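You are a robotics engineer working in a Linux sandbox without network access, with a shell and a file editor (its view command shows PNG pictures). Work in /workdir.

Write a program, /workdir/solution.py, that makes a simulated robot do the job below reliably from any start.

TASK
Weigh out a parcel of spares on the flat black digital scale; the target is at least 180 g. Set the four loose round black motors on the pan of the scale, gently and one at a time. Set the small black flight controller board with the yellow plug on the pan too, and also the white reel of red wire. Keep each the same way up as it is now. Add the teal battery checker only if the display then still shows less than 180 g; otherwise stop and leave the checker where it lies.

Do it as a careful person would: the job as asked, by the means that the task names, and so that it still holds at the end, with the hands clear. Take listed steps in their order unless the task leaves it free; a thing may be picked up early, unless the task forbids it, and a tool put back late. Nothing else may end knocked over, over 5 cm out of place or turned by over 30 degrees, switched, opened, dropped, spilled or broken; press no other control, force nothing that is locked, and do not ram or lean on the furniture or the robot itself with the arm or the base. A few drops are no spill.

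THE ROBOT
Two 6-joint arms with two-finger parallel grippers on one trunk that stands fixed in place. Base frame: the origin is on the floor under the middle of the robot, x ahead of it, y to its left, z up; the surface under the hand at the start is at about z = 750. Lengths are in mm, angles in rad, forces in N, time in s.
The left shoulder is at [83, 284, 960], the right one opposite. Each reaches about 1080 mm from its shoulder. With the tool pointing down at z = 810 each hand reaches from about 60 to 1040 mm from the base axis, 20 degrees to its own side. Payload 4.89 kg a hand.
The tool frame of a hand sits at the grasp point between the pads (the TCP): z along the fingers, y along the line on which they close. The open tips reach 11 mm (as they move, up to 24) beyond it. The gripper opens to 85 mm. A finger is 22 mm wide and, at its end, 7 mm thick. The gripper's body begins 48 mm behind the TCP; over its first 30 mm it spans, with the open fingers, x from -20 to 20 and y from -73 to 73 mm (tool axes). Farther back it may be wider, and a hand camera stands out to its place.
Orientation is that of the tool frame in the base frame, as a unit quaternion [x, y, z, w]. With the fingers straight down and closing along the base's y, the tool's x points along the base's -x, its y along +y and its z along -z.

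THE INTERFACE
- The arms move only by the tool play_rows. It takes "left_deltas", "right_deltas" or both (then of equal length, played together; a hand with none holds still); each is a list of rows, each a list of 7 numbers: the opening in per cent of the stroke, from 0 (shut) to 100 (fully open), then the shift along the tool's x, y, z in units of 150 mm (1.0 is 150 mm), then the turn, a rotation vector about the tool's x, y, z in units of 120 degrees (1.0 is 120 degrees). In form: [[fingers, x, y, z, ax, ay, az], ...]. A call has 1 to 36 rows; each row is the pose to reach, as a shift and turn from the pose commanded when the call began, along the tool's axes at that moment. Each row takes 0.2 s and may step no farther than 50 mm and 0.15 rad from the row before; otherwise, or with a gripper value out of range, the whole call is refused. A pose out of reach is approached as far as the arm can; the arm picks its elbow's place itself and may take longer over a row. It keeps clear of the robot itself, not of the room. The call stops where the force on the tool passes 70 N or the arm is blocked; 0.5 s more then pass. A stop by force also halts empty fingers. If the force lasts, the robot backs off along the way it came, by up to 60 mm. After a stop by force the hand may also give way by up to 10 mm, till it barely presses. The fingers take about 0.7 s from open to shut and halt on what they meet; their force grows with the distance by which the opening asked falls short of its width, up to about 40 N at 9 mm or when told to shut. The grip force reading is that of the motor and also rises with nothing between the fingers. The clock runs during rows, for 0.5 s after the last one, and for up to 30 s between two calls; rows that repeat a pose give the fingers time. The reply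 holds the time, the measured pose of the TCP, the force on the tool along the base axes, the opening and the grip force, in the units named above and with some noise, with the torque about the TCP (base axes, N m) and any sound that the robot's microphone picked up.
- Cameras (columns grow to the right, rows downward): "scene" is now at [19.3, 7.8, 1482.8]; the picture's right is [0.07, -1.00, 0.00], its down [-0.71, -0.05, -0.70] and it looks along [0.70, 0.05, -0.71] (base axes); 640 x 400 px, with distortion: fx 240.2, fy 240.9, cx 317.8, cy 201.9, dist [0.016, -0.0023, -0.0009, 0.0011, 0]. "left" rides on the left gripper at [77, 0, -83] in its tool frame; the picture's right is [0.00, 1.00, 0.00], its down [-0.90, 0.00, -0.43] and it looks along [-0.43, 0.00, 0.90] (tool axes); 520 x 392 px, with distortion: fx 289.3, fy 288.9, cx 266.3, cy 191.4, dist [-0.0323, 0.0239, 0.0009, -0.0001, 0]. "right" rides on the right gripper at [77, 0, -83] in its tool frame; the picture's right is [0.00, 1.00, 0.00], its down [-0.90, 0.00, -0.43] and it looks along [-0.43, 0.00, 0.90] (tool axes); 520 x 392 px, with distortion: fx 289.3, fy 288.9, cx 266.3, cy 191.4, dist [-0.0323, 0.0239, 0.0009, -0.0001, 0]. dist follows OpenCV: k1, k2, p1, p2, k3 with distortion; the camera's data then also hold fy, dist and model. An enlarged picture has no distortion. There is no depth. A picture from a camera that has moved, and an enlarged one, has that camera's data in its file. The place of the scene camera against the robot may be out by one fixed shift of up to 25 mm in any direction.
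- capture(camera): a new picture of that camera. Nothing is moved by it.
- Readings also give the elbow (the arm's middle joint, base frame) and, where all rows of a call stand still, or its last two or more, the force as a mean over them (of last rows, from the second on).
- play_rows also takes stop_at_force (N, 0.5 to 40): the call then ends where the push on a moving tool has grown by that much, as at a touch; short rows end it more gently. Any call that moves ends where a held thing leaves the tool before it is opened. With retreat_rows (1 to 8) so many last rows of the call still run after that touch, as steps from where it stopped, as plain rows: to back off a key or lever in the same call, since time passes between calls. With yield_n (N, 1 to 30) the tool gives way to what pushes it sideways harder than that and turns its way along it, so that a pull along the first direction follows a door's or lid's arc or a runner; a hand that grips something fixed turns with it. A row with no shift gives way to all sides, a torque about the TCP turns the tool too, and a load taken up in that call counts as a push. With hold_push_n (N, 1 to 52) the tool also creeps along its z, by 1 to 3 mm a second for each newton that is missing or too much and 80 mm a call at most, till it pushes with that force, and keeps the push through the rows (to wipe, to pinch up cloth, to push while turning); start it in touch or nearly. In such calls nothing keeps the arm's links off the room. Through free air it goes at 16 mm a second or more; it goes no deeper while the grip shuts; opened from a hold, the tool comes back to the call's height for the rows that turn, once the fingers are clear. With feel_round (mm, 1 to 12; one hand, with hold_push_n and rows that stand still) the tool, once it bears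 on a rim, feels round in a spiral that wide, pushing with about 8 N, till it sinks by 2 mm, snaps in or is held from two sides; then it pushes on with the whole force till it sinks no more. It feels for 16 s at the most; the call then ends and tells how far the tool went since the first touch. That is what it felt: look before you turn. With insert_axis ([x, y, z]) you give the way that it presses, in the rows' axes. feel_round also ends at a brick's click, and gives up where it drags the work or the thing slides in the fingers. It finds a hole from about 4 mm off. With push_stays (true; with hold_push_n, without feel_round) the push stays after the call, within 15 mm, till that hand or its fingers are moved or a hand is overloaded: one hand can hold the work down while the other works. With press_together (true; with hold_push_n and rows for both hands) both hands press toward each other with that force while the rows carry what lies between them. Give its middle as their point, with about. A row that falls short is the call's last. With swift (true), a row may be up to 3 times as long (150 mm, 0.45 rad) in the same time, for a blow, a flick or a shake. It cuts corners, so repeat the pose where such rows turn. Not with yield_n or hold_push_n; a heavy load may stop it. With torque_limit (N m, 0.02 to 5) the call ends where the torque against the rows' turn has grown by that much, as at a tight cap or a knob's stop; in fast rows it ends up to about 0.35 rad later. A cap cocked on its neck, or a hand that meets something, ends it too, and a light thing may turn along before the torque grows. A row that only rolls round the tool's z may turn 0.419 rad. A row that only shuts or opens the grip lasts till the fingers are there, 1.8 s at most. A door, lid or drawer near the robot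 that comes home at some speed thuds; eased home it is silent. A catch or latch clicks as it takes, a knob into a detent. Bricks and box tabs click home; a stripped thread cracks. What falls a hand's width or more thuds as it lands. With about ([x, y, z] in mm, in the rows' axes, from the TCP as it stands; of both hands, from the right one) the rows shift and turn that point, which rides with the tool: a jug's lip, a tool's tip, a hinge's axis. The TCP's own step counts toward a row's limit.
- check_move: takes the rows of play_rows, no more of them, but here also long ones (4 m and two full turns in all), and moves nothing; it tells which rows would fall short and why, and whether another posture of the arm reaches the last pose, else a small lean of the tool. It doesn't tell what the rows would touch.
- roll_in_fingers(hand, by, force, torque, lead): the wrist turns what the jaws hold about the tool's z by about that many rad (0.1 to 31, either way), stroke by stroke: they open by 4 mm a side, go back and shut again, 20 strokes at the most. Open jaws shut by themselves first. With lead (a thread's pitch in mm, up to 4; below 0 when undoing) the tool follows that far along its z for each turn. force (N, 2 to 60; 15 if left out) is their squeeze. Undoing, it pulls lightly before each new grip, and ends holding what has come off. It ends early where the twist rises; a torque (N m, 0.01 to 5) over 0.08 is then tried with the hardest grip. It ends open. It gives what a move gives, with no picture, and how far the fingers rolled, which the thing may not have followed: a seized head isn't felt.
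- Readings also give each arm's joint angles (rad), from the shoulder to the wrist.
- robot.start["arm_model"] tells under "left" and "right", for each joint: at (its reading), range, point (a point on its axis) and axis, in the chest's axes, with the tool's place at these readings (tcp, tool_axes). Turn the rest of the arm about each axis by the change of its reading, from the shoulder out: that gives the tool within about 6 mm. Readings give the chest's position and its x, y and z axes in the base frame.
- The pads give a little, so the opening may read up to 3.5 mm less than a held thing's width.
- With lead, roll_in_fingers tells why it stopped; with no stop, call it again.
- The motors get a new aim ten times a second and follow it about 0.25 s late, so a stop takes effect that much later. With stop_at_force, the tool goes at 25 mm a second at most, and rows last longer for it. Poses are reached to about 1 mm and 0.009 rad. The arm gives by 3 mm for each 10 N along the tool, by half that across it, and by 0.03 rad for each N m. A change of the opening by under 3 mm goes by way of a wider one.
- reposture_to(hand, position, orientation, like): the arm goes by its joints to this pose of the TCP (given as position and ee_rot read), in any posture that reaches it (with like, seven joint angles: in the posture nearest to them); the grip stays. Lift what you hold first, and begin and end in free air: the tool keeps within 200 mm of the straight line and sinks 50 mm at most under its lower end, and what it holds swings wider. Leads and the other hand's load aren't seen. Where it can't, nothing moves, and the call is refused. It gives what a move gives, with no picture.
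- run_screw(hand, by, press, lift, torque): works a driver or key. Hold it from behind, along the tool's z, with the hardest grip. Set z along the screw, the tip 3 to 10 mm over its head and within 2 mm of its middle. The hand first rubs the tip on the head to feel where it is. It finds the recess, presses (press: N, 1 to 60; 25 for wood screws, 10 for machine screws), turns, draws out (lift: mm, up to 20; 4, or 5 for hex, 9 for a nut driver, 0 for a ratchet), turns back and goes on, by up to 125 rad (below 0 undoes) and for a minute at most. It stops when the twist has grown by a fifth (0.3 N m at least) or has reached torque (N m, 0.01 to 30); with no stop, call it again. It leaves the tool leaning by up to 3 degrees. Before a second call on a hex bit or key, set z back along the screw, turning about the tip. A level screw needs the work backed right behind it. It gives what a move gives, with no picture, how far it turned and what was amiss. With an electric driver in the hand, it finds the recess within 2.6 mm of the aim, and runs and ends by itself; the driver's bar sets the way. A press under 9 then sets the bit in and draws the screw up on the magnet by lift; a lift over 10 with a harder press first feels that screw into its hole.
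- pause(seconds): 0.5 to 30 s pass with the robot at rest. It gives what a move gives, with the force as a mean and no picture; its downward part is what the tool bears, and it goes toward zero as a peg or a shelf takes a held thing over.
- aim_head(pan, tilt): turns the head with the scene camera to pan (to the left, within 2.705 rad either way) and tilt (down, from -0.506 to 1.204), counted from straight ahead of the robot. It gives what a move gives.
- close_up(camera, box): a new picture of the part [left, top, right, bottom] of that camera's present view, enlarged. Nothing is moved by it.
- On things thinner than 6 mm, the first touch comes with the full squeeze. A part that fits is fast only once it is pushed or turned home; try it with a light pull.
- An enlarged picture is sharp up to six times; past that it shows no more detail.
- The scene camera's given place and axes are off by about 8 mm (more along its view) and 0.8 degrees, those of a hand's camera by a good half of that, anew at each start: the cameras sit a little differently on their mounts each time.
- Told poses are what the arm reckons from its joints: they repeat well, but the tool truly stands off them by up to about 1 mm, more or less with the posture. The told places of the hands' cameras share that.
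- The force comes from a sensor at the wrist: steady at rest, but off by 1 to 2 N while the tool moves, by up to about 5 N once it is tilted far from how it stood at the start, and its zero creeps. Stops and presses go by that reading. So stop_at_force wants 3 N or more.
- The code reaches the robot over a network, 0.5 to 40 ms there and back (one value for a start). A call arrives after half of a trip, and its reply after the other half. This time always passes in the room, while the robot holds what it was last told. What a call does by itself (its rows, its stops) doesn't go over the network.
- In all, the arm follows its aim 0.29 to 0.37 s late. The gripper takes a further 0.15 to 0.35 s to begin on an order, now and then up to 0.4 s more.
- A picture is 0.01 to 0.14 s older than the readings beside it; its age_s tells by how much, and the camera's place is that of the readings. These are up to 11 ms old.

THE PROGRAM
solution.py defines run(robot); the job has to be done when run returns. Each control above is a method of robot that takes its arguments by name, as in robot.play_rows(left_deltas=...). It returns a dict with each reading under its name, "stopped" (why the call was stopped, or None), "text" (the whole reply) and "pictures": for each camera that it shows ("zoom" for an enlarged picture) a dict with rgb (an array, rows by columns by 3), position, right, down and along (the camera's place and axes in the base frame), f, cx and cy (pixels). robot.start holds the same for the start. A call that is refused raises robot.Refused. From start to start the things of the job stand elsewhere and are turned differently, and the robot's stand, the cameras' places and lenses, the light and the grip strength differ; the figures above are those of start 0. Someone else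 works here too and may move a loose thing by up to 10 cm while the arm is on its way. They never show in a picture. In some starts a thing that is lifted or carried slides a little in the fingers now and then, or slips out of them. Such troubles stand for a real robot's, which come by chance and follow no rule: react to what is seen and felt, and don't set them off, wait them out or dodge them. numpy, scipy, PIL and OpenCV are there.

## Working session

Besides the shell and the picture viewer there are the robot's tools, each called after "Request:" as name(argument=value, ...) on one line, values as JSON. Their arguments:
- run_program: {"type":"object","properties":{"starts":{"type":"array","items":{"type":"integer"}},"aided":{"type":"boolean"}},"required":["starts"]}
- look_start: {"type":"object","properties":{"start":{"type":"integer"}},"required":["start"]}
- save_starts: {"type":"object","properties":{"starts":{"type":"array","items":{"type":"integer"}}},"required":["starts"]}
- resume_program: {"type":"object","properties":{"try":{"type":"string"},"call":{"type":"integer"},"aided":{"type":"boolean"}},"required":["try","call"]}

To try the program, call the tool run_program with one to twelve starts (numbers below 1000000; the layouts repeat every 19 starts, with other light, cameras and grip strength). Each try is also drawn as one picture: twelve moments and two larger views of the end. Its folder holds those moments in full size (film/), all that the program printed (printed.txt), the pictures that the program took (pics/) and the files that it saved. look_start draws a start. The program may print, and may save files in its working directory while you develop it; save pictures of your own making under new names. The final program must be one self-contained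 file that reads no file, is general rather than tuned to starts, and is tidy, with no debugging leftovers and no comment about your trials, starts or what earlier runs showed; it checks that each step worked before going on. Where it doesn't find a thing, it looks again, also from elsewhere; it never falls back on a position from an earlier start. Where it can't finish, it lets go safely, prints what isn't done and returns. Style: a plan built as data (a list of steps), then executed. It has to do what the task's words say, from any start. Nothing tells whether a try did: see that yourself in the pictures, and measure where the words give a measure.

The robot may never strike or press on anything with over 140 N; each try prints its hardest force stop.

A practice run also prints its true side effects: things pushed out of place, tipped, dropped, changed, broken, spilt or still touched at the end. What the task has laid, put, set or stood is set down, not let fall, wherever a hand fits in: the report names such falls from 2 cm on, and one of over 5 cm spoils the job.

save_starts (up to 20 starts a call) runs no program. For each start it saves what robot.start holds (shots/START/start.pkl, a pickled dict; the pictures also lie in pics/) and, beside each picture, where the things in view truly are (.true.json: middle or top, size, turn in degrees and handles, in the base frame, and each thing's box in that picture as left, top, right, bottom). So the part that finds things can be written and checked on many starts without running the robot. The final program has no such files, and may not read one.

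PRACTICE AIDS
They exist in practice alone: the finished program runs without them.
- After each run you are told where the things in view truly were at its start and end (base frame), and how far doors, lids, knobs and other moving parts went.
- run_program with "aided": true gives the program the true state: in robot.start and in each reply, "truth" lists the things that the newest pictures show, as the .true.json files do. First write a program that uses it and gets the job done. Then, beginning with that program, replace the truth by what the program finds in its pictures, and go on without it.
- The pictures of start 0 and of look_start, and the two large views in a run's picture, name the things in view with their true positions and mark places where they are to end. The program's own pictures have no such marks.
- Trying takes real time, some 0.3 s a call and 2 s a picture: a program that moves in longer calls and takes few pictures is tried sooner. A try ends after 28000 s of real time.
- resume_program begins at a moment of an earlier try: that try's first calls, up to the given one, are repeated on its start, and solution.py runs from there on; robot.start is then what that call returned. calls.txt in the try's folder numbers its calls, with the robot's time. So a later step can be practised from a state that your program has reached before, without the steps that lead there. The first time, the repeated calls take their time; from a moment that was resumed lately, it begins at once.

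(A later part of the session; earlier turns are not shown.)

View /workdir/view/m.png

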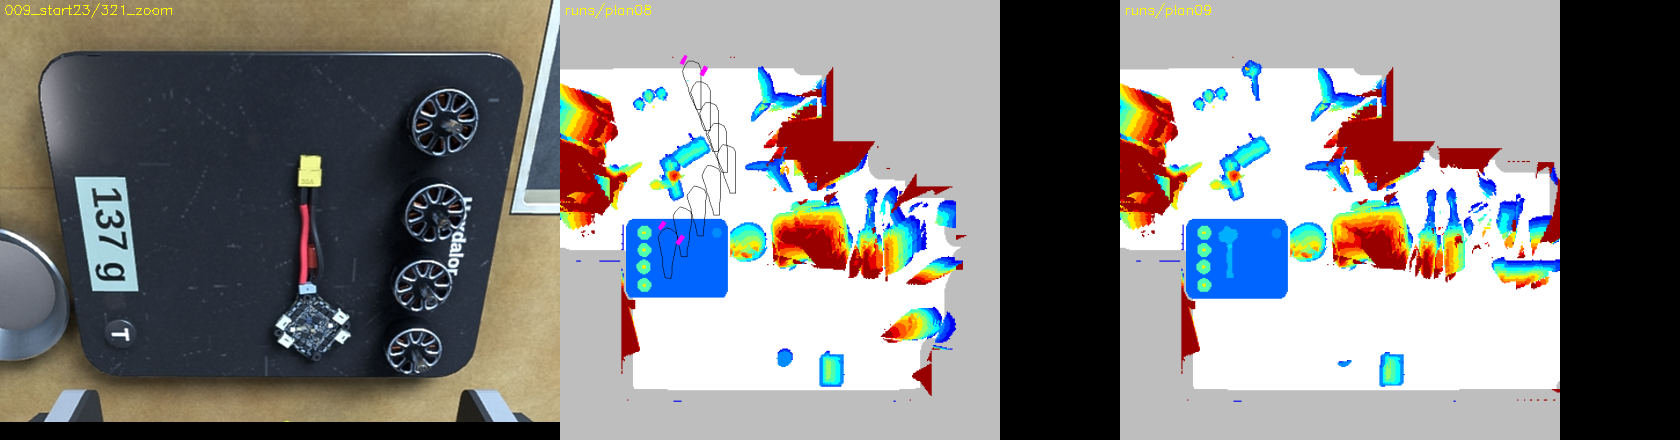

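```bash
cd /workdir && ls && wc -l src/*.py && cat src/a_head.py src/b_models.py
```

```text
build.sh
collect.py
common.py
digits.txt
ed.py
explib.py
glyphs.pkl
mont.py
pics
runs
shots
solution.py
src
start0
sumlog.sh
t_a.py
t_cal.py
t_cmp.py
t_disp.py
t_find.py
t_font.py
t_geo.py
t_glyph.py
t_glyph2.py
t_lib.py
t_ocr.py
t_show.py
view
vis.py
   49 src/a_head.py
  145 src/b_models.py
  241 src/c_vision.py
   94 src/d_terrain.py
  176 src/e_arm.py
  113 src/f_plan.py
  318 src/g_job.py
   76 src/z_dev.py
 1212 total
"""Weigh out a parcel of spares: four motors, the board and the reel, and the checker only if needed.

The head camera surveys the bench, the hand cameras place each thing exactly, and the
scale's display confirms every step.  Lengths are in mm, angles in degrees.
"""
import itertools
import math
from dataclasses import dataclass, replace

import cv2
import numpy as np
from scipy import ndimage
from scipy.optimize import least_squares
from scipy.spatial.transform import Rotation

TARGET_GRAMS = 180
ATTEMPTS = 8
TABLE = 750.0
OVER = TABLE + 170        # height of the TCP at which an empty hand clears everything on the bench
CARRY = TABLE + 34        # height of a carried thing's underside: low, in case it slips
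OPEN = 85.0
CAMERA = np.array([77.0, 0.0, -83.0])


class Failed(Exception):
    """A step did not work; the message says what was seen or felt."""


class Lost(Failed):
    """A thing was found nowhere on the bench."""


def unit(angle):
    return np.array([math.cos(math.radians(angle)), math.sin(math.radians(angle))])


def turned(points, angle):
    c, s = unit(angle)
    return np.asarray(points, float) @ np.array([[c, s], [-s, c]])


def wrapped(angle, period=360):
    return (angle + period / 2) % period - period / 2


def distance(a, b):
    return float(np.linalg.norm(np.subtract(a, b)))


# ---------------------------------------------------------------- what the things look like

def disc(radius, x=0.0, y=0.0):
    return np.array([radius * unit(a) for a in range(0, 360, 15)]) + (x, y)


def box(x0, y0, x1, y1, corner=0.0):
    ends = [(x1 - corner, y1 - corner), (x0 + corner, y1 - corner),
            (x0 + corner, y0 + corner), (x1 - corner, y0 + corner)]
    return np.array([end + corner * unit(90 * k + a) for k, end in enumerate(ends) for a in (0, 30, 60, 90)])


def strip(start, end, width):
    along = np.subtract(end, start)
    side = turned(along, 90) * width / 2 / np.linalg.norm(along)
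    return np.array([start + side, end + side, end - side, start - side])


def within(points, bounds, margin=0.0):
    return np.all((points >= np.add(bounds[:2], margin)) & (points <= np.subtract(bounds[2:], margin)), axis=-1)


BLACK, CASE, SILVER, WHITE = (30, 32, 38), (52, 54, 62), (160, 170, 182), (232, 236, 240)
RED, YELLOW, LCD, WOOD = (195, 50, 62), (205, 195, 85), (185, 212, 200), (168, 138, 88)


@dataclass(frozen=True, eq=False)
class Kind:
    """A sort of thing, drawn as convex prisms (colour, bottom, top, outline), lowest first."""
    name: str
    prisms: tuple
    face: float          # height of the face that it is recognised by
    period: float        # turn after which it looks the same again
    pixel: float         # mm a pixel that a search for it needs
    detail: float        # size of the marks on it
    likeness: float      # least score that counts as having found it
    marks: float = 200   # how far from its origin the marks that tell it apart reach
    width: float = 0     # between the pads
    band: tuple = ()     # heights between which the pads bear on it
    hold: float = 0      # where along its x it is gripped
    grips: tuple = ()    # ways that the camera side of the hand may face to grip it; none: any
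    spots: tuple = ()    # its places (x, y, yaw) on the scale, in the order of preference

    @property
    def radius(self):
        return max(np.linalg.norm(outline, axis=1).max() for *_, outline in self.prisms)

    @property
    def height(self):
        return max(top for _, _, top, _ in self.prisms)

    @property
    def outline(self):
        """Points spread evenly round its outside."""
        hull = cv2.convexHull(np.float32(np.vstack([outline for *_, outline in self.prisms])))[:, 0]
        hull = np.vstack([hull, hull[:1]])
        run = np.r_[0, np.cumsum(np.linalg.norm(np.diff(hull, axis=0), axis=1))]
        stops = np.linspace(0, run[-1], 20, endpoint=False)
        return np.c_[np.interp(stops, run, hull[:, 0]), np.interp(stops, run, hull[:, 1])]

    @property
    def approach_opening(self):
        return self.width + 16

    @property
    def release_opening(self):
        return self.width + 9


def motor_window(angle, inset):
    ends = [disc(1.7 - inset, 6.9, 0), disc(1.9 - inset, 10.4, 1.1), disc(1.9 - inset, 10.4, -1.1)]
    return turned(np.vstack(ends), angle)


MOTOR = Kind("motor", (
    (BLACK, 0, 4, disc(12)), (BLACK, 4, 17, disc(13.9)),
    (SILVER, 17, 17, disc(13.6)), (BLACK, 17.5, 17.5, disc(13)),
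    *((SILVER, 17.5, 17.5, motor_window(a, 0)) for a in range(0, 360, 40)),
    *(((42, 32, 30), 17.5, 17.5, motor_window(a, 0.7)) for a in range(0, 360, 40)),
    ((95, 88, 80), 17.5, 32, disc(2.3))),
    face=17.5, period=40, pixel=1.1, detail=2.5, likeness=0.33, width=28, band=(5, 17),
    spots=((57, 71, 0), (18, 71, 0), (-18, 71, 0), (-57, 71, 0)))
BOARD = Kind("flight controller board", (
    ((52, 56, 62), 1, 4, turned(box(-15.7, -15.7, 15.7, 15.7, 2.5), 45)),
    (BLACK, 1, 4, box(15, -4.5, 22, 4.5)),
    (BLACK, 2, 5, strip((27, -3), (45, -7.5), 4)), (BLACK, 2, 4, strip((45, -7.5), (75, -10.5), 4)),
    (BLACK, 2, 4, strip((66, -6), (75, -7), 4)),
    (RED, 2, 5, strip((27, 1.5), (48, -3), 4.5)), (RED, 2, 4, strip((48, -3), (67, -5.5), 4)),
    (YELLOW, 0, 5, strip((74.5, -9), (89, -11), 11)),
    ((140, 165, 195), 2, 7, box(21, -4.5, 27, 4.5)),
    *(((190, 200, 195), 3, 6, turned(box(-3, -3, 3, 3), 45) + (x, y)) for x in (-6, 6) for y in (-15, 15))),
    face=5, period=360, pixel=2.5, detail=6, likeness=0.52, marks=30, width=33, band=(1, 6), hold=-4,
    grips=(45, 135, 225, 315), spots=((-46, 26, 7), (46, 24, 187)))
REEL = Kind("wire reel", (
    (WHITE, 0, 2, disc(30)), (RED, 2, 26, disc(25)), (WHITE, 26, 28, disc(30)),
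    ((90, 92, 100), 28, 28, disc(8.7))),
    face=28, period=0, pixel=3, detail=20, likeness=0.65, width=60, band=(2, 28),
    spots=((39, -18, 0), (-39, -18, 0)))
CHECKER = Kind("battery checker", (
    ((52, 140, 155), 0, 14, box(-33, -22, 33, 22, 3)), (LCD, 14, 14, box(-16, -17, 4.5, 17)),
    ((140, 185, 198), 14, 14, box(-27, -15, -24, 15)),
    (YELLOW, 14, 23, box(17, -8, 25, 8)), ((110, 100, 45), 23, 23, box(18.5, -6, 23.5, 6))),
    face=14, period=360, pixel=3, detail=15, likeness=0.6, width=44, band=(2, 14),
    grips=(0, 180), spots=((-36, -26, 0), (-36, -26, 180), (36, -26, 0), (36, -26, 180)))
HOUSING, PAN, DISPLAY = (-84, -109, 84, 109), (-73, -52, 73, 88), (-30, -98.5, 30, -73.5)
SCALE = Kind("scale", (
    (CASE, 0, 18, box(*HOUSING, 17)), (LCD, 18, 18, box(*DISPLAY)),
    (CASE, 18, 21, disc(9, 55, -86)), ((140, 142, 148), 21, 21, disc(3, 55, -86))),
    face=18, period=360, pixel=5, detail=30, likeness=0.6)
FONT = """
    ..+###+.. ..+###... ..+####.. ..+####.. ....+##+. .#######. ..+####.. ######### ..#####.. ..+###+..
    .######+. .#####... .#######. .#######. ....###+. +###+###. .+######. +######## .###+###. .#######.
    .##...##. +#+###... +##...##+ +##...##+ ...+###+. +##...... .##+..##. ......##+ +##...##+ +##...##.
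    +##...##+ +..+##... .++...##+ ......##+ ...#+##+. +##...... +##...... .....+##. +##...##+ ###...##+
    +##...##+ ...+##... ......##+ .....+##. ..##.##+. +##+##+.. +#+.+++.. ....+##.. .##+.+##. ###...###
    ##+...##+ ...+##... .....###. ...####.. .+#+.##+. ########. ########. ....##+.. ..#####.. +##...###
    ##+...##+ ...+##... ...+###.. ...+###+. .#+..##+. +++...##+ ###+.+##+ ...+##... .##++###. .########
    +##...##+ ...+##... ..+##+... ......##+ ##+..##+. ......+## +##...### ...##+... ###...### ..+##++##
    +##...##+ ...+##... .+##+.... .+....+## ######### ......+## +##...+## ..+##.... ##+...+## ......##+
    .##...##. ...+##... .##+..... ###...### +++++###+ ##+...##+ .##+..##+ ..+##.... ###...### .##..+##.
    .+#####+. +#######+ ######### .#######+ .....##+. +#######. .+######. ..###.... +###+###+ .######+.
    ..+###+.. +#######+ ######### ..#####.. .....##+. ..####+.. ..+####.. ..###.... ..#####.. ..####+..
""".split()
DIGITS = np.array([[[".+#".index(ink) for ink in row] for row in FONT[digit::10]] for digit in range(10)], np.float32)


@dataclass(frozen=True, eq=False)
class Thing:
    kind: Kind
    xy: np.ndarray
    yaw: float = 0.0
    base: float = TABLE
    score: float = 1.0

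    @property
    def top(self):
        return self.base + self.kind.face

    def to_world(self, points):
        return self.xy + turned(points, self.yaw)

    def to_local(self, points):
        return turned(np.subtract(points, self.xy), -self.yaw)
```

```bash
cd /workdir && cat src/c_vision.py src/d_terrain.py
```

```text
# ---------------------------------------------------------------- seeing

class Picture:
    """A picture and its camera."""

    def __init__(self, data):
        self.rgb = np.ascontiguousarray(data["rgb"])
        self.position = np.array(data["position"], float)
        self.axes = np.array([data["right"], data["down"], data["along"]], float).T
        self.focal = np.array([data["f"], data.get("fy", data["f"])], float)
        self.centre = np.array([data["cx"], data["cy"]], float)
        self.dist = np.array(data.get("dist", np.zeros(5)), float)
        self.size = np.array(self.rgb.shape[1::-1])
        self.clear = np.pad(np.ones(self.size[::-1] - 2, np.uint8), 1)

    def correct(self, error):
        """Allow for the camera's own shift (mm) and turn (rad) on its mount."""
        self.position = self.position + self.axes @ error[:3]
        self.axes = self.axes @ Rotation.from_rotvec(error[3:]).as_matrix()

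    def blank(self, points):
        """Leave out what a convex thing with these corners hides."""
        cv2.fillConvexPoly(self.clear, cv2.convexHull(self.pixels(points[:, :2], points[:, 2]).astype(np.int32)), 0)

    def pixels(self, xy, z):
        xy = np.asarray(xy, float)
        local = (np.concatenate([xy, np.broadcast_to(z, xy.shape[:-1])[..., None]], -1) - self.position) @ self.axes
        x, y = (np.clip(local[..., k] / np.maximum(local[..., 2], 1), -5, 5) for k in (0, 1))
        k1, k2, p1, p2, k3 = self.dist
        r2 = np.minimum(x * x + y * y, np.sum((0.55 * self.size / self.focal) ** 2))
        radial = 1 + r2 * (k1 + r2 * (k2 + r2 * k3))
        u = x * radial + 2 * p1 * x * y + p2 * (r2 + 2 * x * x)
        v = y * radial + 2 * p2 * x * y + p1 * (r2 + 2 * y * y)
        return np.stack([u, v], -1) * self.focal + self.centre

    def box_round(self, xy, z):
        """The part of the picture that holds these points, or None where it shows none of it."""
        uv = self.pixels(xy, z)
        low, high = np.maximum(uv.min(0), 0).astype(int), np.minimum(uv.max(0), self.size).astype(int)
        return [*low.tolist(), *high.tolist()] if (high - low).min() > 12 else None


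def grid(centre, half, pixel, yaw=0.0):
    """Places of the cells of a square map; columns run along its x, rows along its y."""
    steps = np.arange(-round(half / pixel), round(half / pixel) + 1) * pixel
    return centre + turned(np.stack(np.meshgrid(steps, steps), -1), yaw)


def grown(mask, cells):
    return cv2.dilate(mask.astype(np.uint8), cv2.getStructuringElement(cv2.MORPH_ELLIPSE, (2 * cells + 1,) * 2)) > 0


def top_view(pictures, cells, z):
    """The plane at height z as the pictures (taken from one place) show it, and which cells they cover."""
    pixel = distance(cells[0, 0], cells[0, 1])
    total, weights = np.zeros((*cells.shape[:2], 3), np.float32), np.zeros(cells.shape[:2], np.float32)
    for picture in pictures:
        u, v = np.moveaxis(picture.pixels(cells, z).astype(np.float32), -1, 0)
        inset = cv2.distanceTransform(picture.clear, cv2.DIST_L2, 3)
        weight = np.minimum(cv2.remap(inset, u, v, cv2.INTER_NEAREST), 30) * (picture.focal[0] / 300) ** 4
        if weight.any():
            shrink = picture.focal[0] * pixel / distance((*cells[weight > 0].mean(0), z), picture.position)
            source = cv2.GaussianBlur(picture.rgb, (0, 0), 0.35 * shrink) if shrink > 1.3 else picture.rgb
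            total += weight[..., None] * cv2.remap(source, u, v, cv2.INTER_LINEAR)
            weights += weight
    seen = weights > 0
    total[seen] /= weights[seen][:, None]
    total[~seen] = np.median(total[seen], axis=0) if seen.any() else WOOD
    return total, seen


def features(colours, detail):
    """Local contrast and two tints for each cell: what is left of a view under any light and shade."""
    red, green, blue = np.moveaxis(colours.astype(np.float32), -1, 0)
    total = red + green + blue + 60
    light = np.log(total)
    return np.dstack([light - cv2.GaussianBlur(light, (0, 0), detail),
                      2.5 * (red - blue) / total, 3 * (red + blue - 2 * green) / total])


def drawing(thing, eye, pixel, ground):
    """The thing as a top view at the height of its face would show it: colours, mask, cell of its origin."""
    kind, fine = thing.kind, math.ceil(pixel / thing.kind.detail * 16)
    face = thing.base + kind.face

    def seen_at(outline, z):
        return ((thing.to_world(outline) - eye[:2]) * (eye[2] - face) / (eye[2] - thing.base - z)
                + eye[:2] - thing.xy) / pixel

    hulls = [np.vstack([seen_at(outline, bottom), seen_at(outline, top)]) for _, bottom, top, outline in kind.prisms]
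    corner = np.floor(np.vstack(hulls).min(0) - 5).astype(int)
    size = np.ceil(np.vstack(hulls).max(0) + 6).astype(int) - corner
    canvas = np.full((size[1] * fine, size[0] * fine, 4), (*ground, 0), np.uint8)
    for (colour, *_), hull in zip(kind.prisms, hulls):
        points = np.round(((hull - corner + 0.5) * fine - 0.5) * 8).astype(np.int32)
        cv2.fillConvexPoly(canvas, cv2.convexHull(points), (*colour, 255), cv2.LINE_8, 3)
    canvas = cv2.resize(canvas, tuple(size), interpolation=cv2.INTER_AREA).astype(np.float32)
    return cv2.GaussianBlur(canvas[..., :3], (0, 0), 0.7), canvas[..., 3] > 127, -corner


def correlation(view, template, mask):
    scores = cv2.matchTemplate(view, template, cv2.TM_CCOEFF_NORMED, mask=mask.astype(np.uint8))
    return np.where((scores > 0) & (scores <= 1), scores, 0)


def refine(pictures, guess):
    """The best fit near a guess, scored both by its outline against the ground and by its own marks."""
    kind, eye = guess.kind, pictures[0].position
    pixel, slack = kind.pixel / 3, 9
    step = math.degrees(pixel / kind.radius)
    cells = grid(guess.xy, 1.15 * kind.radius + 1.3 * kind.height + (slack + 8) * pixel, pixel)
    colours, seen = top_view(pictures, cells, guess.base + kind.face)
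    view = features(colours, kind.detail / pixel)

    def fit(yaw):
        trial = replace(guess, yaw=yaw, score=0.0)
        _, mask, origin = drawing(trial, eye, pixel, WOOD)
        (left, top), (rows, columns) = len(cells) // 2 - origin, mask.shape
        if min(left, top) < slack or max(left + columns, top + rows) + slack > len(cells):
            return trial
        under = np.s_[top:top + rows, left:left + columns]
        local = trial.to_local(cells[under])
        usable = seen[under] & ~(within(local, PAN, -6) & (kind is SCALE))
        marks = ~grown(~mask, 2) & (np.linalg.norm(local, axis=-1) < kind.marks)
        if seen[under][marks].mean() < 0.85:
            return trial
        ground = np.median(colours[under][grown(mask, 5) & ~grown(mask, 3)], axis=0)
        template = features(drawing(trial, eye, pixel, ground)[0], kind.detail / pixel)
        window = view[top - slack:top + rows + slack, left - slack:left + columns + slack]
        scores = correlation(window, template, usable & grown(mask, 5)) * correlation(window, template, usable & marks)
        _, score, _, at = cv2.minMaxLoc(cv2.resize(scores, None, fx=5, fy=5, interpolation=cv2.INTER_CUBIC))
        return replace(trial, xy=guess.xy + ((np.array(at) - 2) / 5 - slack) * pixel, score=math.sqrt(score))

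    best = fit(guess.yaw)
    for turn in (6 * step, 6 * step, 3 * step, 1.5 * step, 0.7 * step) if kind.period else ():
        best = max(best, fit(best.yaw - turn), fit(best.yaw + turn), key=lambda thing: thing.score)
    return best


def best_first(things):
    """The fits in the order of their scores, without those that overlap a better one."""
    kept = []
    for thing in sorted(things, key=lambda thing: -thing.score):
        if all(distance(thing.xy, other.xy) > 1.4 * thing.kind.radius for other in kept):
            kept.append(thing)
    return kept


def search(pictures, kind, centre, half, base=TABLE, tries=4):
    """Fits of a kind that stand on the level `base` within a square, best first."""
    cells = grid(centre, half + 1.2 * kind.radius, kind.pixel)
    colours, seen = top_view(pictures, cells, base + kind.face)
    view = features(colours, kind.detail / kind.pixel)
    ground = WOOD if base == TABLE else CASE
    yaws = np.arange(0, kind.period or 1, min(10.0, math.degrees(5 * kind.pixel / kind.radius)))
    fits = []
    for yaw in yaws:
        sample = Thing(kind, np.array(centre), yaw, base)
        colours, mask, (x, y) = drawing(sample, pictures[0].position, kind.pixel, ground)
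        padded = cv2.copyMakeBorder(view, y, len(mask) - 1 - y, x, len(mask[0]) - 1 - x, cv2.BORDER_REPLICATE)
        fits.append(correlation(padded, features(colours, kind.detail / kind.pixel), grown(mask, 2)))
    scores, best_yaw = np.max(fits, axis=0), yaws[np.argmax(fits, axis=0)]
    scores[~seen | (np.abs(cells - centre).max(-1) > half)] = 0
    found = []
    for _ in range(tries):
        at = np.unravel_index(scores.argmax(), scores.shape)
        if scores[at] < 0.2:
            break
        found.append(refine(pictures, Thing(kind, cells[at], best_yaw[at], base)))
        scores[np.linalg.norm(cells - cells[at], axis=-1) < max(20, kind.radius / 2)] = 0
    return best_first(found)


def camera_error(pictures, centre):
    """How a hand camera sits on its mount: the error that makes its rays to the same details meet."""
    cells = grid(centre, 220, 0.8)
    sift, details = cv2.SIFT_create(contrastThreshold=0.015), []
    for picture in pictures:
        colours, seen = top_view([picture], cells, TABLE + 10)
        gray = cv2.cvtColor(colours.astype(np.uint8), cv2.COLOR_RGB2GRAY)
        points, marks = sift.detectAndCompute(gray, seen.astype(np.uint8))
        if len(points) < 10:
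            raise Failed("a hand camera shows too little detail")
        details.append((cells[0, 0] + 0.8 * np.array([point.pt for point in points]), marks))
    views, places = [], []
    for a, b in itertools.combinations(range(len(pictures)), 2):
        for best, second in cv2.BFMatcher().knnMatch(details[a][1], details[b][1], k=2):
            pair = details[a][0][best.queryIdx], details[b][0][best.trainIdx]
            if best.distance < 0.8 * second.distance and distance(*pair) < 35:
                views.append((a, b))
                places.append([(*xy, TABLE + 10) for xy in pair])
    if len(views) < 40:
        raise Failed("the views of a hand camera have too little in common")
    axes = np.array([picture.axes for picture in pictures])[np.array(views)]
    eyes = np.array([picture.position for picture in pictures])[np.array(views)]
    rays = np.einsum("nkji,nkj->nki", axes, np.array(places) - eyes)

    def misses(error):
        ways = np.einsum("nkij,nkj->nki", axes @ Rotation.from_rotvec(error[3:]).as_matrix(), rays)
        starts, across = eyes + axes @ error[:3], np.cross(ways[:, 0], ways[:, 1])
        gaps = ((starts[:, 1] - starts[:, 0]) * across).sum(1) / np.linalg.norm(across, axis=1)
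        return np.r_[gaps, 0.02 * error[:3], 10 * error[3:]]

    error = np.zeros(6)
    for spread in (3, 0.4):
        error = least_squares(misses, error, loss="cauchy", f_scale=spread, x_scale=[1] * 3 + [0.002] * 3).x
    if np.median(np.abs(misses(error))) > 0.6:
        raise Failed("the views of a hand camera do not agree")
    return error


def glyphs(pictures, scale):
    """The dark signs on the scale's display from left to right, each shrunk to the size of DIGITS."""
    cells = grid(scale.to_world(np.mean(box(*DISPLAY), axis=0)), 36, 0.2, scale.yaw)[270:90:-1]
    gray = top_view(pictures, cells, scale.top)[0].mean(-1).astype(np.uint8)
    lit = cv2.threshold(cv2.GaussianBlur(gray, (0, 0), 1), 0, 1, cv2.THRESH_OTSU)[1]
    window = np.zeros_like(lit)
    for outline in cv2.findContours(lit, cv2.RETR_EXTERNAL, cv2.CHAIN_APPROX_SIMPLE)[0]:
        if 0.88 < cv2.contourArea(outline) * 0.2 ** 2 / cv2.contourArea(np.float32(box(*DISPLAY))) < 1.15:
            cv2.fillConvexPoly(window, cv2.convexHull(outline), 1)
    _, labels, boxes, _ = cv2.connectedComponentsWithStats((~grown(window == 0, 4) & (lit == 0)).astype(np.uint8))
    signs = []
    for label in np.argsort(boxes[1:, 0]) + 1:
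        left, top, width, height, area = boxes[label]
        if area > 100:
            size = max(int(width), round(0.72 * height)), int(height)
            middle = left + (width - 1) / 2, top + (height - 1) / 2
            sign = cv2.getRectSubPix((labels == label).astype(np.float32), size, middle)
            signs.append(cv2.resize(sign, DIGITS.shape[:0:-1], interpolation=cv2.INTER_AREA))
    return signs


def read_display(pictures, scale):
    """The grams shown, or None unless every sign before the unit is clearly a digit."""
    fits = [[correlation(sign, digit, np.ones(digit.shape)).item() for digit in DIGITS]
            for sign in glyphs(pictures, scale)]
    if len(fits) < 2 or np.max(fits[:-1], axis=1).min() < 0.8:
        return None
    return int("".join(map(str, np.argmax(fits[:-1], axis=1))))


# ---------------------------------------------------------------- free space

def bare_bench(picture):
    """The pixels that show the wood of the bench."""
    red, green, blue = np.moveaxis(cv2.GaussianBlur(picture.rgb, (0, 0), 1).astype(np.float32), -1, 0)
    total = red + green + blue + 20
    warm, greenish = (red - blue) / total, (2 * green - red - blue) / total
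    likely = (warm > 0.05) & (warm < 0.3) & (greenish > -0.03) & (greenish < 0.13)
    if likely.mean() < 0.02:
        return np.zeros_like(likely)
    usual_warm, usual_green = np.median(warm[likely]), np.median(greenish[likely])
    bare = (warm > 0.5 * usual_warm) & (warm < usual_warm + 0.09) & (np.abs(greenish - usual_green) < 0.055)
    return ~grown(~(bare & (picture.clear > 0)), 2)


class Terrain:
    """Where clutter may stand: a place is free once a picture has shown bare bench behind it."""
    CELL, LAYER, LAYERS = 2.5, 7, 11

    def __init__(self):
        self.cells = grid((600, 0), 700, self.CELL)
        self.free = np.zeros((self.LAYERS, *self.cells.shape[:2]), bool)
        self.covered = np.zeros(self.free.shape, np.int16)   # how many pictures show something there or behind

    def carve(self, picture):
        bare = bare_bench(picture)
        if not bare.any():
            return
        hull = cv2.fillConvexPoly(np.zeros(bare.shape, np.uint8), cv2.convexHull(cv2.findNonZero(np.uint8(bare))), 1)
        bench = ~grown(hull & picture.clear == 0, 14)
        near = np.abs(self.cells - picture.position[:2]).max(-1) < 450
        for layer in range(self.LAYERS):
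            unknown = near & ~self.free[layer]
            uv = picture.pixels(self.cells[unknown], TABLE + layer * self.LAYER)
            u, v = np.clip(np.round(uv), 0, picture.size - 1).astype(int).T
            self.free[layer][unknown] = bare[v, u]
            self.covered[layer][unknown] += bench[v, u]

    def doubt(self, picture, xy, radius):
        """Forget that the bench was bare round a place, as far as a new picture shows it: things get moved."""
        near = np.linalg.norm(self.cells - xy, axis=-1) < radius
        u, v = np.clip(np.round(picture.pixels(self.cells[near], TABLE)), 0, picture.size - 1).astype(int).T
        self.free[:3, near] &= grown(picture.clear == 0, 12)[v, u]

    def clutter(self):
        """How high things may stand in each cell; one that hangs over bare bench must have been seen twice."""
        heights, solid = np.zeros(self.cells.shape[:2], np.uint8), True
        for layer in range(self.LAYERS):
            solid = ~self.free[layer] & (solid | (self.covered[layer] >= 2))
            heights[solid] = (layer + 1) * self.LAYER
        return heights

    def index(self, xy):
        """Columns and rows of the cells that these places lie in."""
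        return np.clip(np.round((xy - self.cells[0, 0]) / self.CELL), 0, len(self.cells) - 1).astype(np.int32)

    def heights(self, thing):
        """How high over the bench a known thing stands in each cell."""
        heights = np.zeros(self.cells.shape[:2], np.uint8)
        for _, _, top, outline in sorted(thing.kind.prisms, key=lambda prism: prism[2]):
            corners = cv2.convexHull(self.index(thing.to_world(outline)))
            cv2.fillConvexPoly(heights, corners, math.ceil(thing.base + top - TABLE))
        return heights


class Room:
    """The room that there is for the hand and a thing to be taken, given the terrain and the scale's load."""
    STEP = 3

    def __init__(self, terrain, scale, load, thing):
        self.index = terrain.index
        heights, housing = terrain.clutter(), terrain.heights(scale)
        bare = cv2.morphologyEx(np.uint8(terrain.free[0]), cv2.MORPH_OPEN, np.ones((3, 3))) | (housing > 0)
        bench = cv2.morphologyEx(bare, cv2.MORPH_CLOSE, np.ones((81, 81))) > 0
        heights[~bench | grown(housing, 2) | grown(terrain.heights(thing), 3)] = 0
        others = [terrain.heights(other) for other in load if distance(other.xy, thing.xy) > 10]
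        heights = np.max([heights, housing, *others], axis=0)
        self.hazards = 2 * grown(~bench, 10) + grown(heights > housing, 2)
        levels = range(0, heights.max() + self.STEP, self.STEP)
        gaps = [cv2.distanceTransform(np.uint8(heights <= level), cv2.DIST_L2, 5) for level in levels]
        self.gaps = terrain.CELL * np.minimum(gaps, 100)

    def clearance(self, xy, z):
        """The least level distance from a set of points (last axis) to anything that is higher than they are."""
        column, row = np.moveaxis(self.index(xy), -1, 0)
        level = np.clip((z - TABLE + 0.5) // self.STEP, 0, len(self.gaps) - 1).astype(int)
        return self.gaps[level, row, column].min(-1)

    def hazard(self, xy):
        """How bad a slip would be for a set of points (last axis): over clutter, or near the edge of the bench."""
        column, row = np.moveaxis(self.index(xy), -1, 0)
        return self.hazards[row, column].mean(-1)
```

```bash
cd /workdir && cat src/e_arm.py src/f_plan.py
```

```text
# ---------------------------------------------------------------- moving
# A pose is (x, y, z, roll, tilt): the tool rolled about the vertical, its fingers leaning by
# `tilt` toward the camera's side, which faces the robot at roll 0.

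def tool_axes(roll, tilt):
    return Rotation.from_euler("ZY", [roll, 180 + tilt], degrees=True).as_matrix()


def at_height(pose, z):
    return np.array([pose[0], pose[1], z, pose[3], pose[4]])


def tip_reach(opening):
    """How far the fingertips, which swing on links, stand beyond the TCP."""
    return 24 - 57.15 + math.sqrt(57.15 ** 2 - (opening / 2 - 6.2) ** 2)


def slab(z, x0, x1, y0, y1):
    return np.array([(x, y, z) for x in np.linspace(x0, x1, 3) for y in (y0, y1)])


def finger_parts(opening):
    """Convex sets of points, in tool axes, that hold the pads and their links."""
    half, tip = opening / 2, tip_reach(opening)
    root = slab(tip - 18, -11, 11, half, half + 10)
    pad = np.vstack([slab(tip, -11, 11, half, half + 8), root])
    link = np.vstack([root, slab(tip - 33, -15, 15, half - 2, half + 23), slab(tip - 48, -19, 19, half - 10, half + 34)])
    return [part * (1, side, 1) for part in (pad, link) for side in (1, -1)]


def hand_points(opening):
    """Points on the fingers, body and camera of a hand, in tool axes."""
    return np.vstack([*finger_parts(opening), slab(-48, -20, 20, -73, 73), slab(-48, -20, 20, -25, 25),
                      slab(-90, -40, 40, -40, 40), slab(-62, 55, 100, -22, 22)])


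class Arm:
    """One arm with its gripper and camera."""

    def __init__(self, robot, side):
        self.robot, self.side, self.reply = robot, side, robot.start
        self.sign = 1 if side == "left" else -1
        self.shoulder = np.array([60, 420 * self.sign])
        self.opening = OPEN
        self.camera_error = None
        self.believe_readings(roll=0)

    def reading(self, name):
        return np.array(self.reply[f"{self.side}_{name}"], float)

    def believe_readings(self, roll):
        """Take the measured pose as the commanded one, counting its roll from the given one."""
        self.axes = Rotation.from_quat(self.reading("ee_rot")).as_matrix()
        roll += wrapped(math.degrees(math.atan2(-self.axes[0, 1], self.axes[1, 1])) - roll)
        self.pose = np.array([*self.reading("position"), roll, math.degrees(math.asin(self.axes[2, 0]))])

    def deltas(self, poses):
        turns = [Rotation.from_matrix(self.axes.T @ tool_axes(*pose[3:])).as_rotvec(degrees=True) for pose in poses]
        rows = [[self.opening / OPEN * 100, *((pose[:3] - self.pose[:3]) @ self.axes / 150), *(turn / 120)]
                for pose, turn in zip(poses, turns)]
        return {f"{self.side}_deltas": np.array(rows).tolist()}

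    def reaches(self, goals):
        poses = [self.pose]
        for goal in goals:
            parts = 1 + int(abs(goal[3] - poses[-1][3]) // 60)
            poses.extend(np.linspace(poses[-1], goal, parts + 1)[1:])
        try:
            return "fall short" not in self.robot.check_move(**self.deltas(poses[1:]))["text"]
        except self.robot.Refused:
            return False

    def way_to(self, goal, *then):
        """Poses that lead over the clutter to a goal from which `then` can be followed, or None.

        Where the hand cannot turn on the straight way, it turns half way out from the body.
        """
        rise, over = at_height(self.pose, max(self.pose[2], OVER)), at_height(goal, max(goal[2], OVER))
        middle = [550, np.clip(goal[1], -300, 300), OVER + 40]
        for detour in ([], [np.r_[middle, self.pose[3:]], np.r_[middle, goal[3:]]]):
            way = [rise, *detour, over, goal]
            if self.reaches([*way, *then]):
                return way
        return None

    def play(self, poses, **options):
        """Play the poses as rows; tells why they were stopped, or None."""
        for first in range(0, len(poses), 36):
            start, part = self.pose, poses[first:first + 36]
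            try:
                self.reply = self.robot.play_rows(**self.deltas(part), **options)
            except self.robot.Refused as refusal:
                raise Failed(f"a move was refused: {refusal}") from refusal
            self.pose, self.axes = np.array(part[-1]), tool_axes(*part[-1][3:])
            if self.reply["stopped"] and "stop_at_force" in options:
                self.pose[2] = self.reading("position")[2]
            turn = Rotation.from_quat(self.reading("ee_rot")).inv() * Rotation.from_matrix(self.axes)
            astray = distance(self.reading("position"), self.pose[:3]) > 3 or turn.magnitude() > 0.04
            if astray:
                nearest = min([start, *part], key=lambda pose: distance(pose[:3], self.reading("position")))
                self.believe_readings(nearest[3])
            if self.reply["stopped"] or astray:
                return self.reply["stopped"] or "the arm fell short"
        return None

    def move(self, *goals, speed=220):
        """Go through the goals in straight lines, easing in and out of each."""
        poses = [self.pose]
        for goal in goals:
            step = goal - poses[-1]
            if np.abs(step).max() > 0.05:
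                count = math.ceil(max(np.linalg.norm(step[:3]) / (0.2 * speed), np.linalg.norm(step[3:]) / 7.5))
                pace = np.convolve(np.ones(count), np.ones(3))
                poses.extend(poses[-1] + np.outer(np.cumsum(pace) / pace.sum(), step))
        stopped = self.play([*poses[1:], poses[-1]])
        if stopped:
            raise Failed(f"the {self.side} arm was stopped: {stopped}")

    def travel(self, way, opening=OPEN):
        """Follow a way with an empty hand; the opening changes only once the hand has risen."""
        if way[0][2] > self.pose[2] + 1:
            self.move(way[0])
        self.opening = opening
        self.move(*way[1:])

    def go_to(self, choices):
        """Go to the first of the poses that is in reach; tells whether there was one."""
        way = next(filter(None, map(self.way_to, choices)), None)
        if way:
            self.travel(way)
        return bool(way)

    def lower(self, z, speed, force):
        """Go straight down to z or to a touch; tells whether there was a touch."""
        count = max(1, math.ceil((self.pose[2] - z) / (0.2 * speed)))
        stopped = self.play(np.linspace(self.pose, at_height(self.pose, z), count + 1)[1:], stop_at_force=force)
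        if stopped and "as much as was asked" not in stopped:
            raise Failed(f"the {self.side} arm was stopped: {stopped}")
        return bool(stopped)

    def set_fingers(self, opening):
        self.opening = opening
        self.play([self.pose] * 4)

    def holds(self):
        return self.opening == 0 and self.reading("gripper_width") > 3

    def park(self):
        home = np.array([400, 450 * self.sign, TABLE + 270, 0, 0])
        if distance(self.pose, home) > 1 and not self.go_to([home]):
            raise Failed(f"the {self.side} arm has no way to its resting place")

    def picture(self, data):
        picture = Picture(data)
        if self.camera_error is not None:
            picture.correct(self.camera_error)
        for part in finger_parts(self.opening):
            picture.blank(self.pose[:3] + part @ self.axes.T)
        return picture

    def look(self):
        return self.picture(self.robot.capture(camera=self.side)["pictures"][self.side])

    def look_closer(self, picture, xy, z):
        """The picture and, as far as it shows these points, an enlarged one of them."""
        part = picture.box_round(xy, z)
        if part is None:
            return [picture]
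        return [picture, self.picture(self.robot.close_up(camera=self.side, box=part)["pictures"]["zoom"])]


def viewpoint(xy, roll, tilt, away=285):
    """The pose from which the hand camera sees a place on the bench, clear of the fingers."""
    return np.r_[(*xy, TABLE) - tool_axes(roll, tilt) @ (CAMERA + away * np.array([-0.3, 0, 0.954])), roll, tilt]


# ---------------------------------------------------------------- choosing a grip, a spot and a route

@dataclass(frozen=True)
class Transfer:
    approach: list       # poses that end over the thing
    grip: np.ndarray
    route: list          # poses from over the thing to over its spot
    rest: np.ndarray     # pose in which it stands on the pan


def crowding(clearance, wanted):
    return np.maximum(wanted - clearance, 0) ** 2


def grip_pose(thing, roll, tilt):
    """The pose in which the part of the pads that bears on the thing is centred on it."""
    kind, lean = thing.kind, math.radians(max(abs(tilt), 0.1))
    side = -1 if tilt < 0 else 1
    toward, rise = unit(roll + 180) * side, (kind.band[1] - kind.band[0]) / 2
    behind = rise * math.tan(lean)
    ahead = min(rise / math.tan(lean), 22 / math.cos(lean) - behind)
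    corner = thing.xy + toward * (kind.hold * unit(thing.yaw) @ toward - (ahead - behind) / 2)
    tip = tool_axes(roll, tilt) @ (-11 * side, 0, tip_reach(kind.width))
    return np.r_[(*corner, thing.base + kind.band[0]) - tip, roll, tilt]


def grips(room, thing, blocked):
    """Poses to grip the thing in; upright ones that leave the fingers room come first, blocked ones last."""
    rolls = [wrapped(thing.yaw + way - 180) + lap for way in thing.kind.grips for lap in (-360, 0, 360)]
    hand, rated = hand_points(thing.kind.approach_opening), []
    for roll, tilt in itertools.product(rolls or range(-180, 181, 20), (0, 15, -15, 25, 35, 43)):
        if abs(roll) < 235:
            pose = grip_pose(thing, roll, tilt)
            points = pose[:3] + hand @ tool_axes(roll, tilt).T
            clearance = room.clearance(points[:, :2], points[:, 2])
            cost = crowding(clearance, 10) + 0.03 * crowding(clearance, 25) + 0.6 * abs(tilt) + 0.03 * abs(roll)
            cost += 200 * sum(distance(pose[:2], bad[:2]) < 15 and abs(wrapped(roll - bad[3], 180)) < 35 for bad in blocked)
            rated.append((cost, pose))
    return [pose for _, pose in sorted(rated, key=lambda entry: entry[0])]


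def carried_points(thing, grip):
    """Points of the held thing's underside and of the hand, from the TCP along the base axes."""
    under = [(*(xy - grip[:2]), thing.base - grip[2]) for xy in thing.to_world(thing.kind.outline)]
    return np.array(under), hand_points(thing.kind.release_opening) @ tool_axes(*grip[3:]).T


def spots(room, scale, thing, grip):
    """For each turn of the hand, the cost and the pose of the best place for the thing on the pan."""
    kind = thing.kind
    under, hand = carried_points(thing, grip)
    points = np.vstack([under, hand])
    z = grip[2] - thing.base + scale.top
    places = np.stack(np.meshgrid(np.arange(PAN[0] + 1, PAN[2], 3), np.arange(PAN[1] + 3, PAN[3], 3)), -1).reshape(-1, 2)
    if kind.grips:
        rolls = [grip[3] + wrapped(scale.yaw + kind.spots[0][2] - thing.yaw) + turn for turn in range(-540, 541, 90)]
    else:
        rolls = [grip[3], *(scale.yaw + np.arange(-180, 181, 30))]
    rated = []
    for roll in (roll for roll in rolls if abs(roll) < 200):
        turn = roll - grip[3]
        tcps = scale.to_world(places) + turned(grip[:2] - thing.xy, turn)
        xy = tcps[:, None] + turned(points[:, :2], turn)
        askew = [abs(wrapped(thing.yaw + turn - scale.yaw - yaw)) if kind.grips else 0 for *_, yaw in kind.spots]
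        costs = np.min([np.linalg.norm(places - spot[:2], axis=1) + 0.2 * askew[rank] + 4 * rank
                        for rank, spot in enumerate(kind.spots)], axis=0)
        costs += 10 * crowding(room.clearance(xy, z + points[:, 2]), 5.5) + 0.03 * abs(turn)
        costs[~within(scale.to_local(xy[:, :len(under)]), PAN, 2).all(1)] = np.inf
        rated.append((costs.min(), np.r_[tcps[costs.argmin()], z, roll, grip[4]]))
    return sorted((entry for entry in rated if entry[0] < 250), key=lambda entry: entry[0])


def routes(room, thing, grip, rest):
    """Costs and poses of low routes with one bend, turning before the bend, all along, or after it."""
    under, hand = carried_points(thing, grip)
    points = np.vstack([under - (0, 0, 6), hand])
    bends = grid((grip[:2] + rest[:2]) / 2, 200, 25).reshape(-1, 1, 2)
    along = np.linspace(0, 1, 24)[:, None]
    tcps = np.concatenate([grip[:2] + (bends - grip[:2]) * along, bends + (rest[:2] - bends) * along], axis=1)
    lengths = np.linalg.norm(np.diff(tcps, axis=1), axis=-1).sum(1)
    rated = []
    for share in (0, 0.5, 1):
        turn = rest[3] - grip[3]
        turns = turn * np.r_[share * along[:, 0], share + (1 - share) * along[:, 0]]
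        xy = tcps[:, :, None] + np.array([turned(points[:, :2], angle) for angle in turns])
        exposure = 0.05 * lengths + 3 * room.hazard(xy[:, :, :len(under)]).sum(1)
        options = []
        for lift in (0, 10, 24, 40, 56):
            z = grip[2] - thing.base + CARRY + lift
            crowded = crowding(room.clearance(xy, z + points[:, 2]), 10)
            costs = exposure + 2 * lift + 0.5 * crowded.sum(1)
            bend = np.r_[bends[costs.argmin(), 0], z, grip[3] + share * turn, grip[4]]
            options.append((costs.min(), [at_height(grip, z), bend, at_height(rest, z)]))
        rated.append(min(options, key=lambda entry: entry[0]))
    return rated


def plan_transfer(arm, room, scale, thing, blocked):
    """The best way for this arm to take the thing to the pan that is in reach all along, or None."""
    outward = np.r_[8 * (thing.xy - arm.shoulder) / distance(thing.xy, arm.shoulder), -4, 0, 0]
    for grip in grips(room, thing, blocked):
        hover = at_height(grip, grip[2] + 45)
        approach = arm.way_to(hover, grip + outward, grip - outward * (1, 1, -1, 0, 0))
        if approach is None:
            continue
        options = [(spot_cost + route_cost, route, rest) for spot_cost, rest in spots(room, scale, thing, grip)[:4]
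                   for route_cost, route in routes(room, thing, grip, rest)]
        for _, route, rest in sorted(options, key=lambda option: option[0]):
            if arm.reaches([*approach, grip, *route, rest, at_height(rest, OVER)]):
                return Transfer(approach, grip, route, rest)
    return None
```

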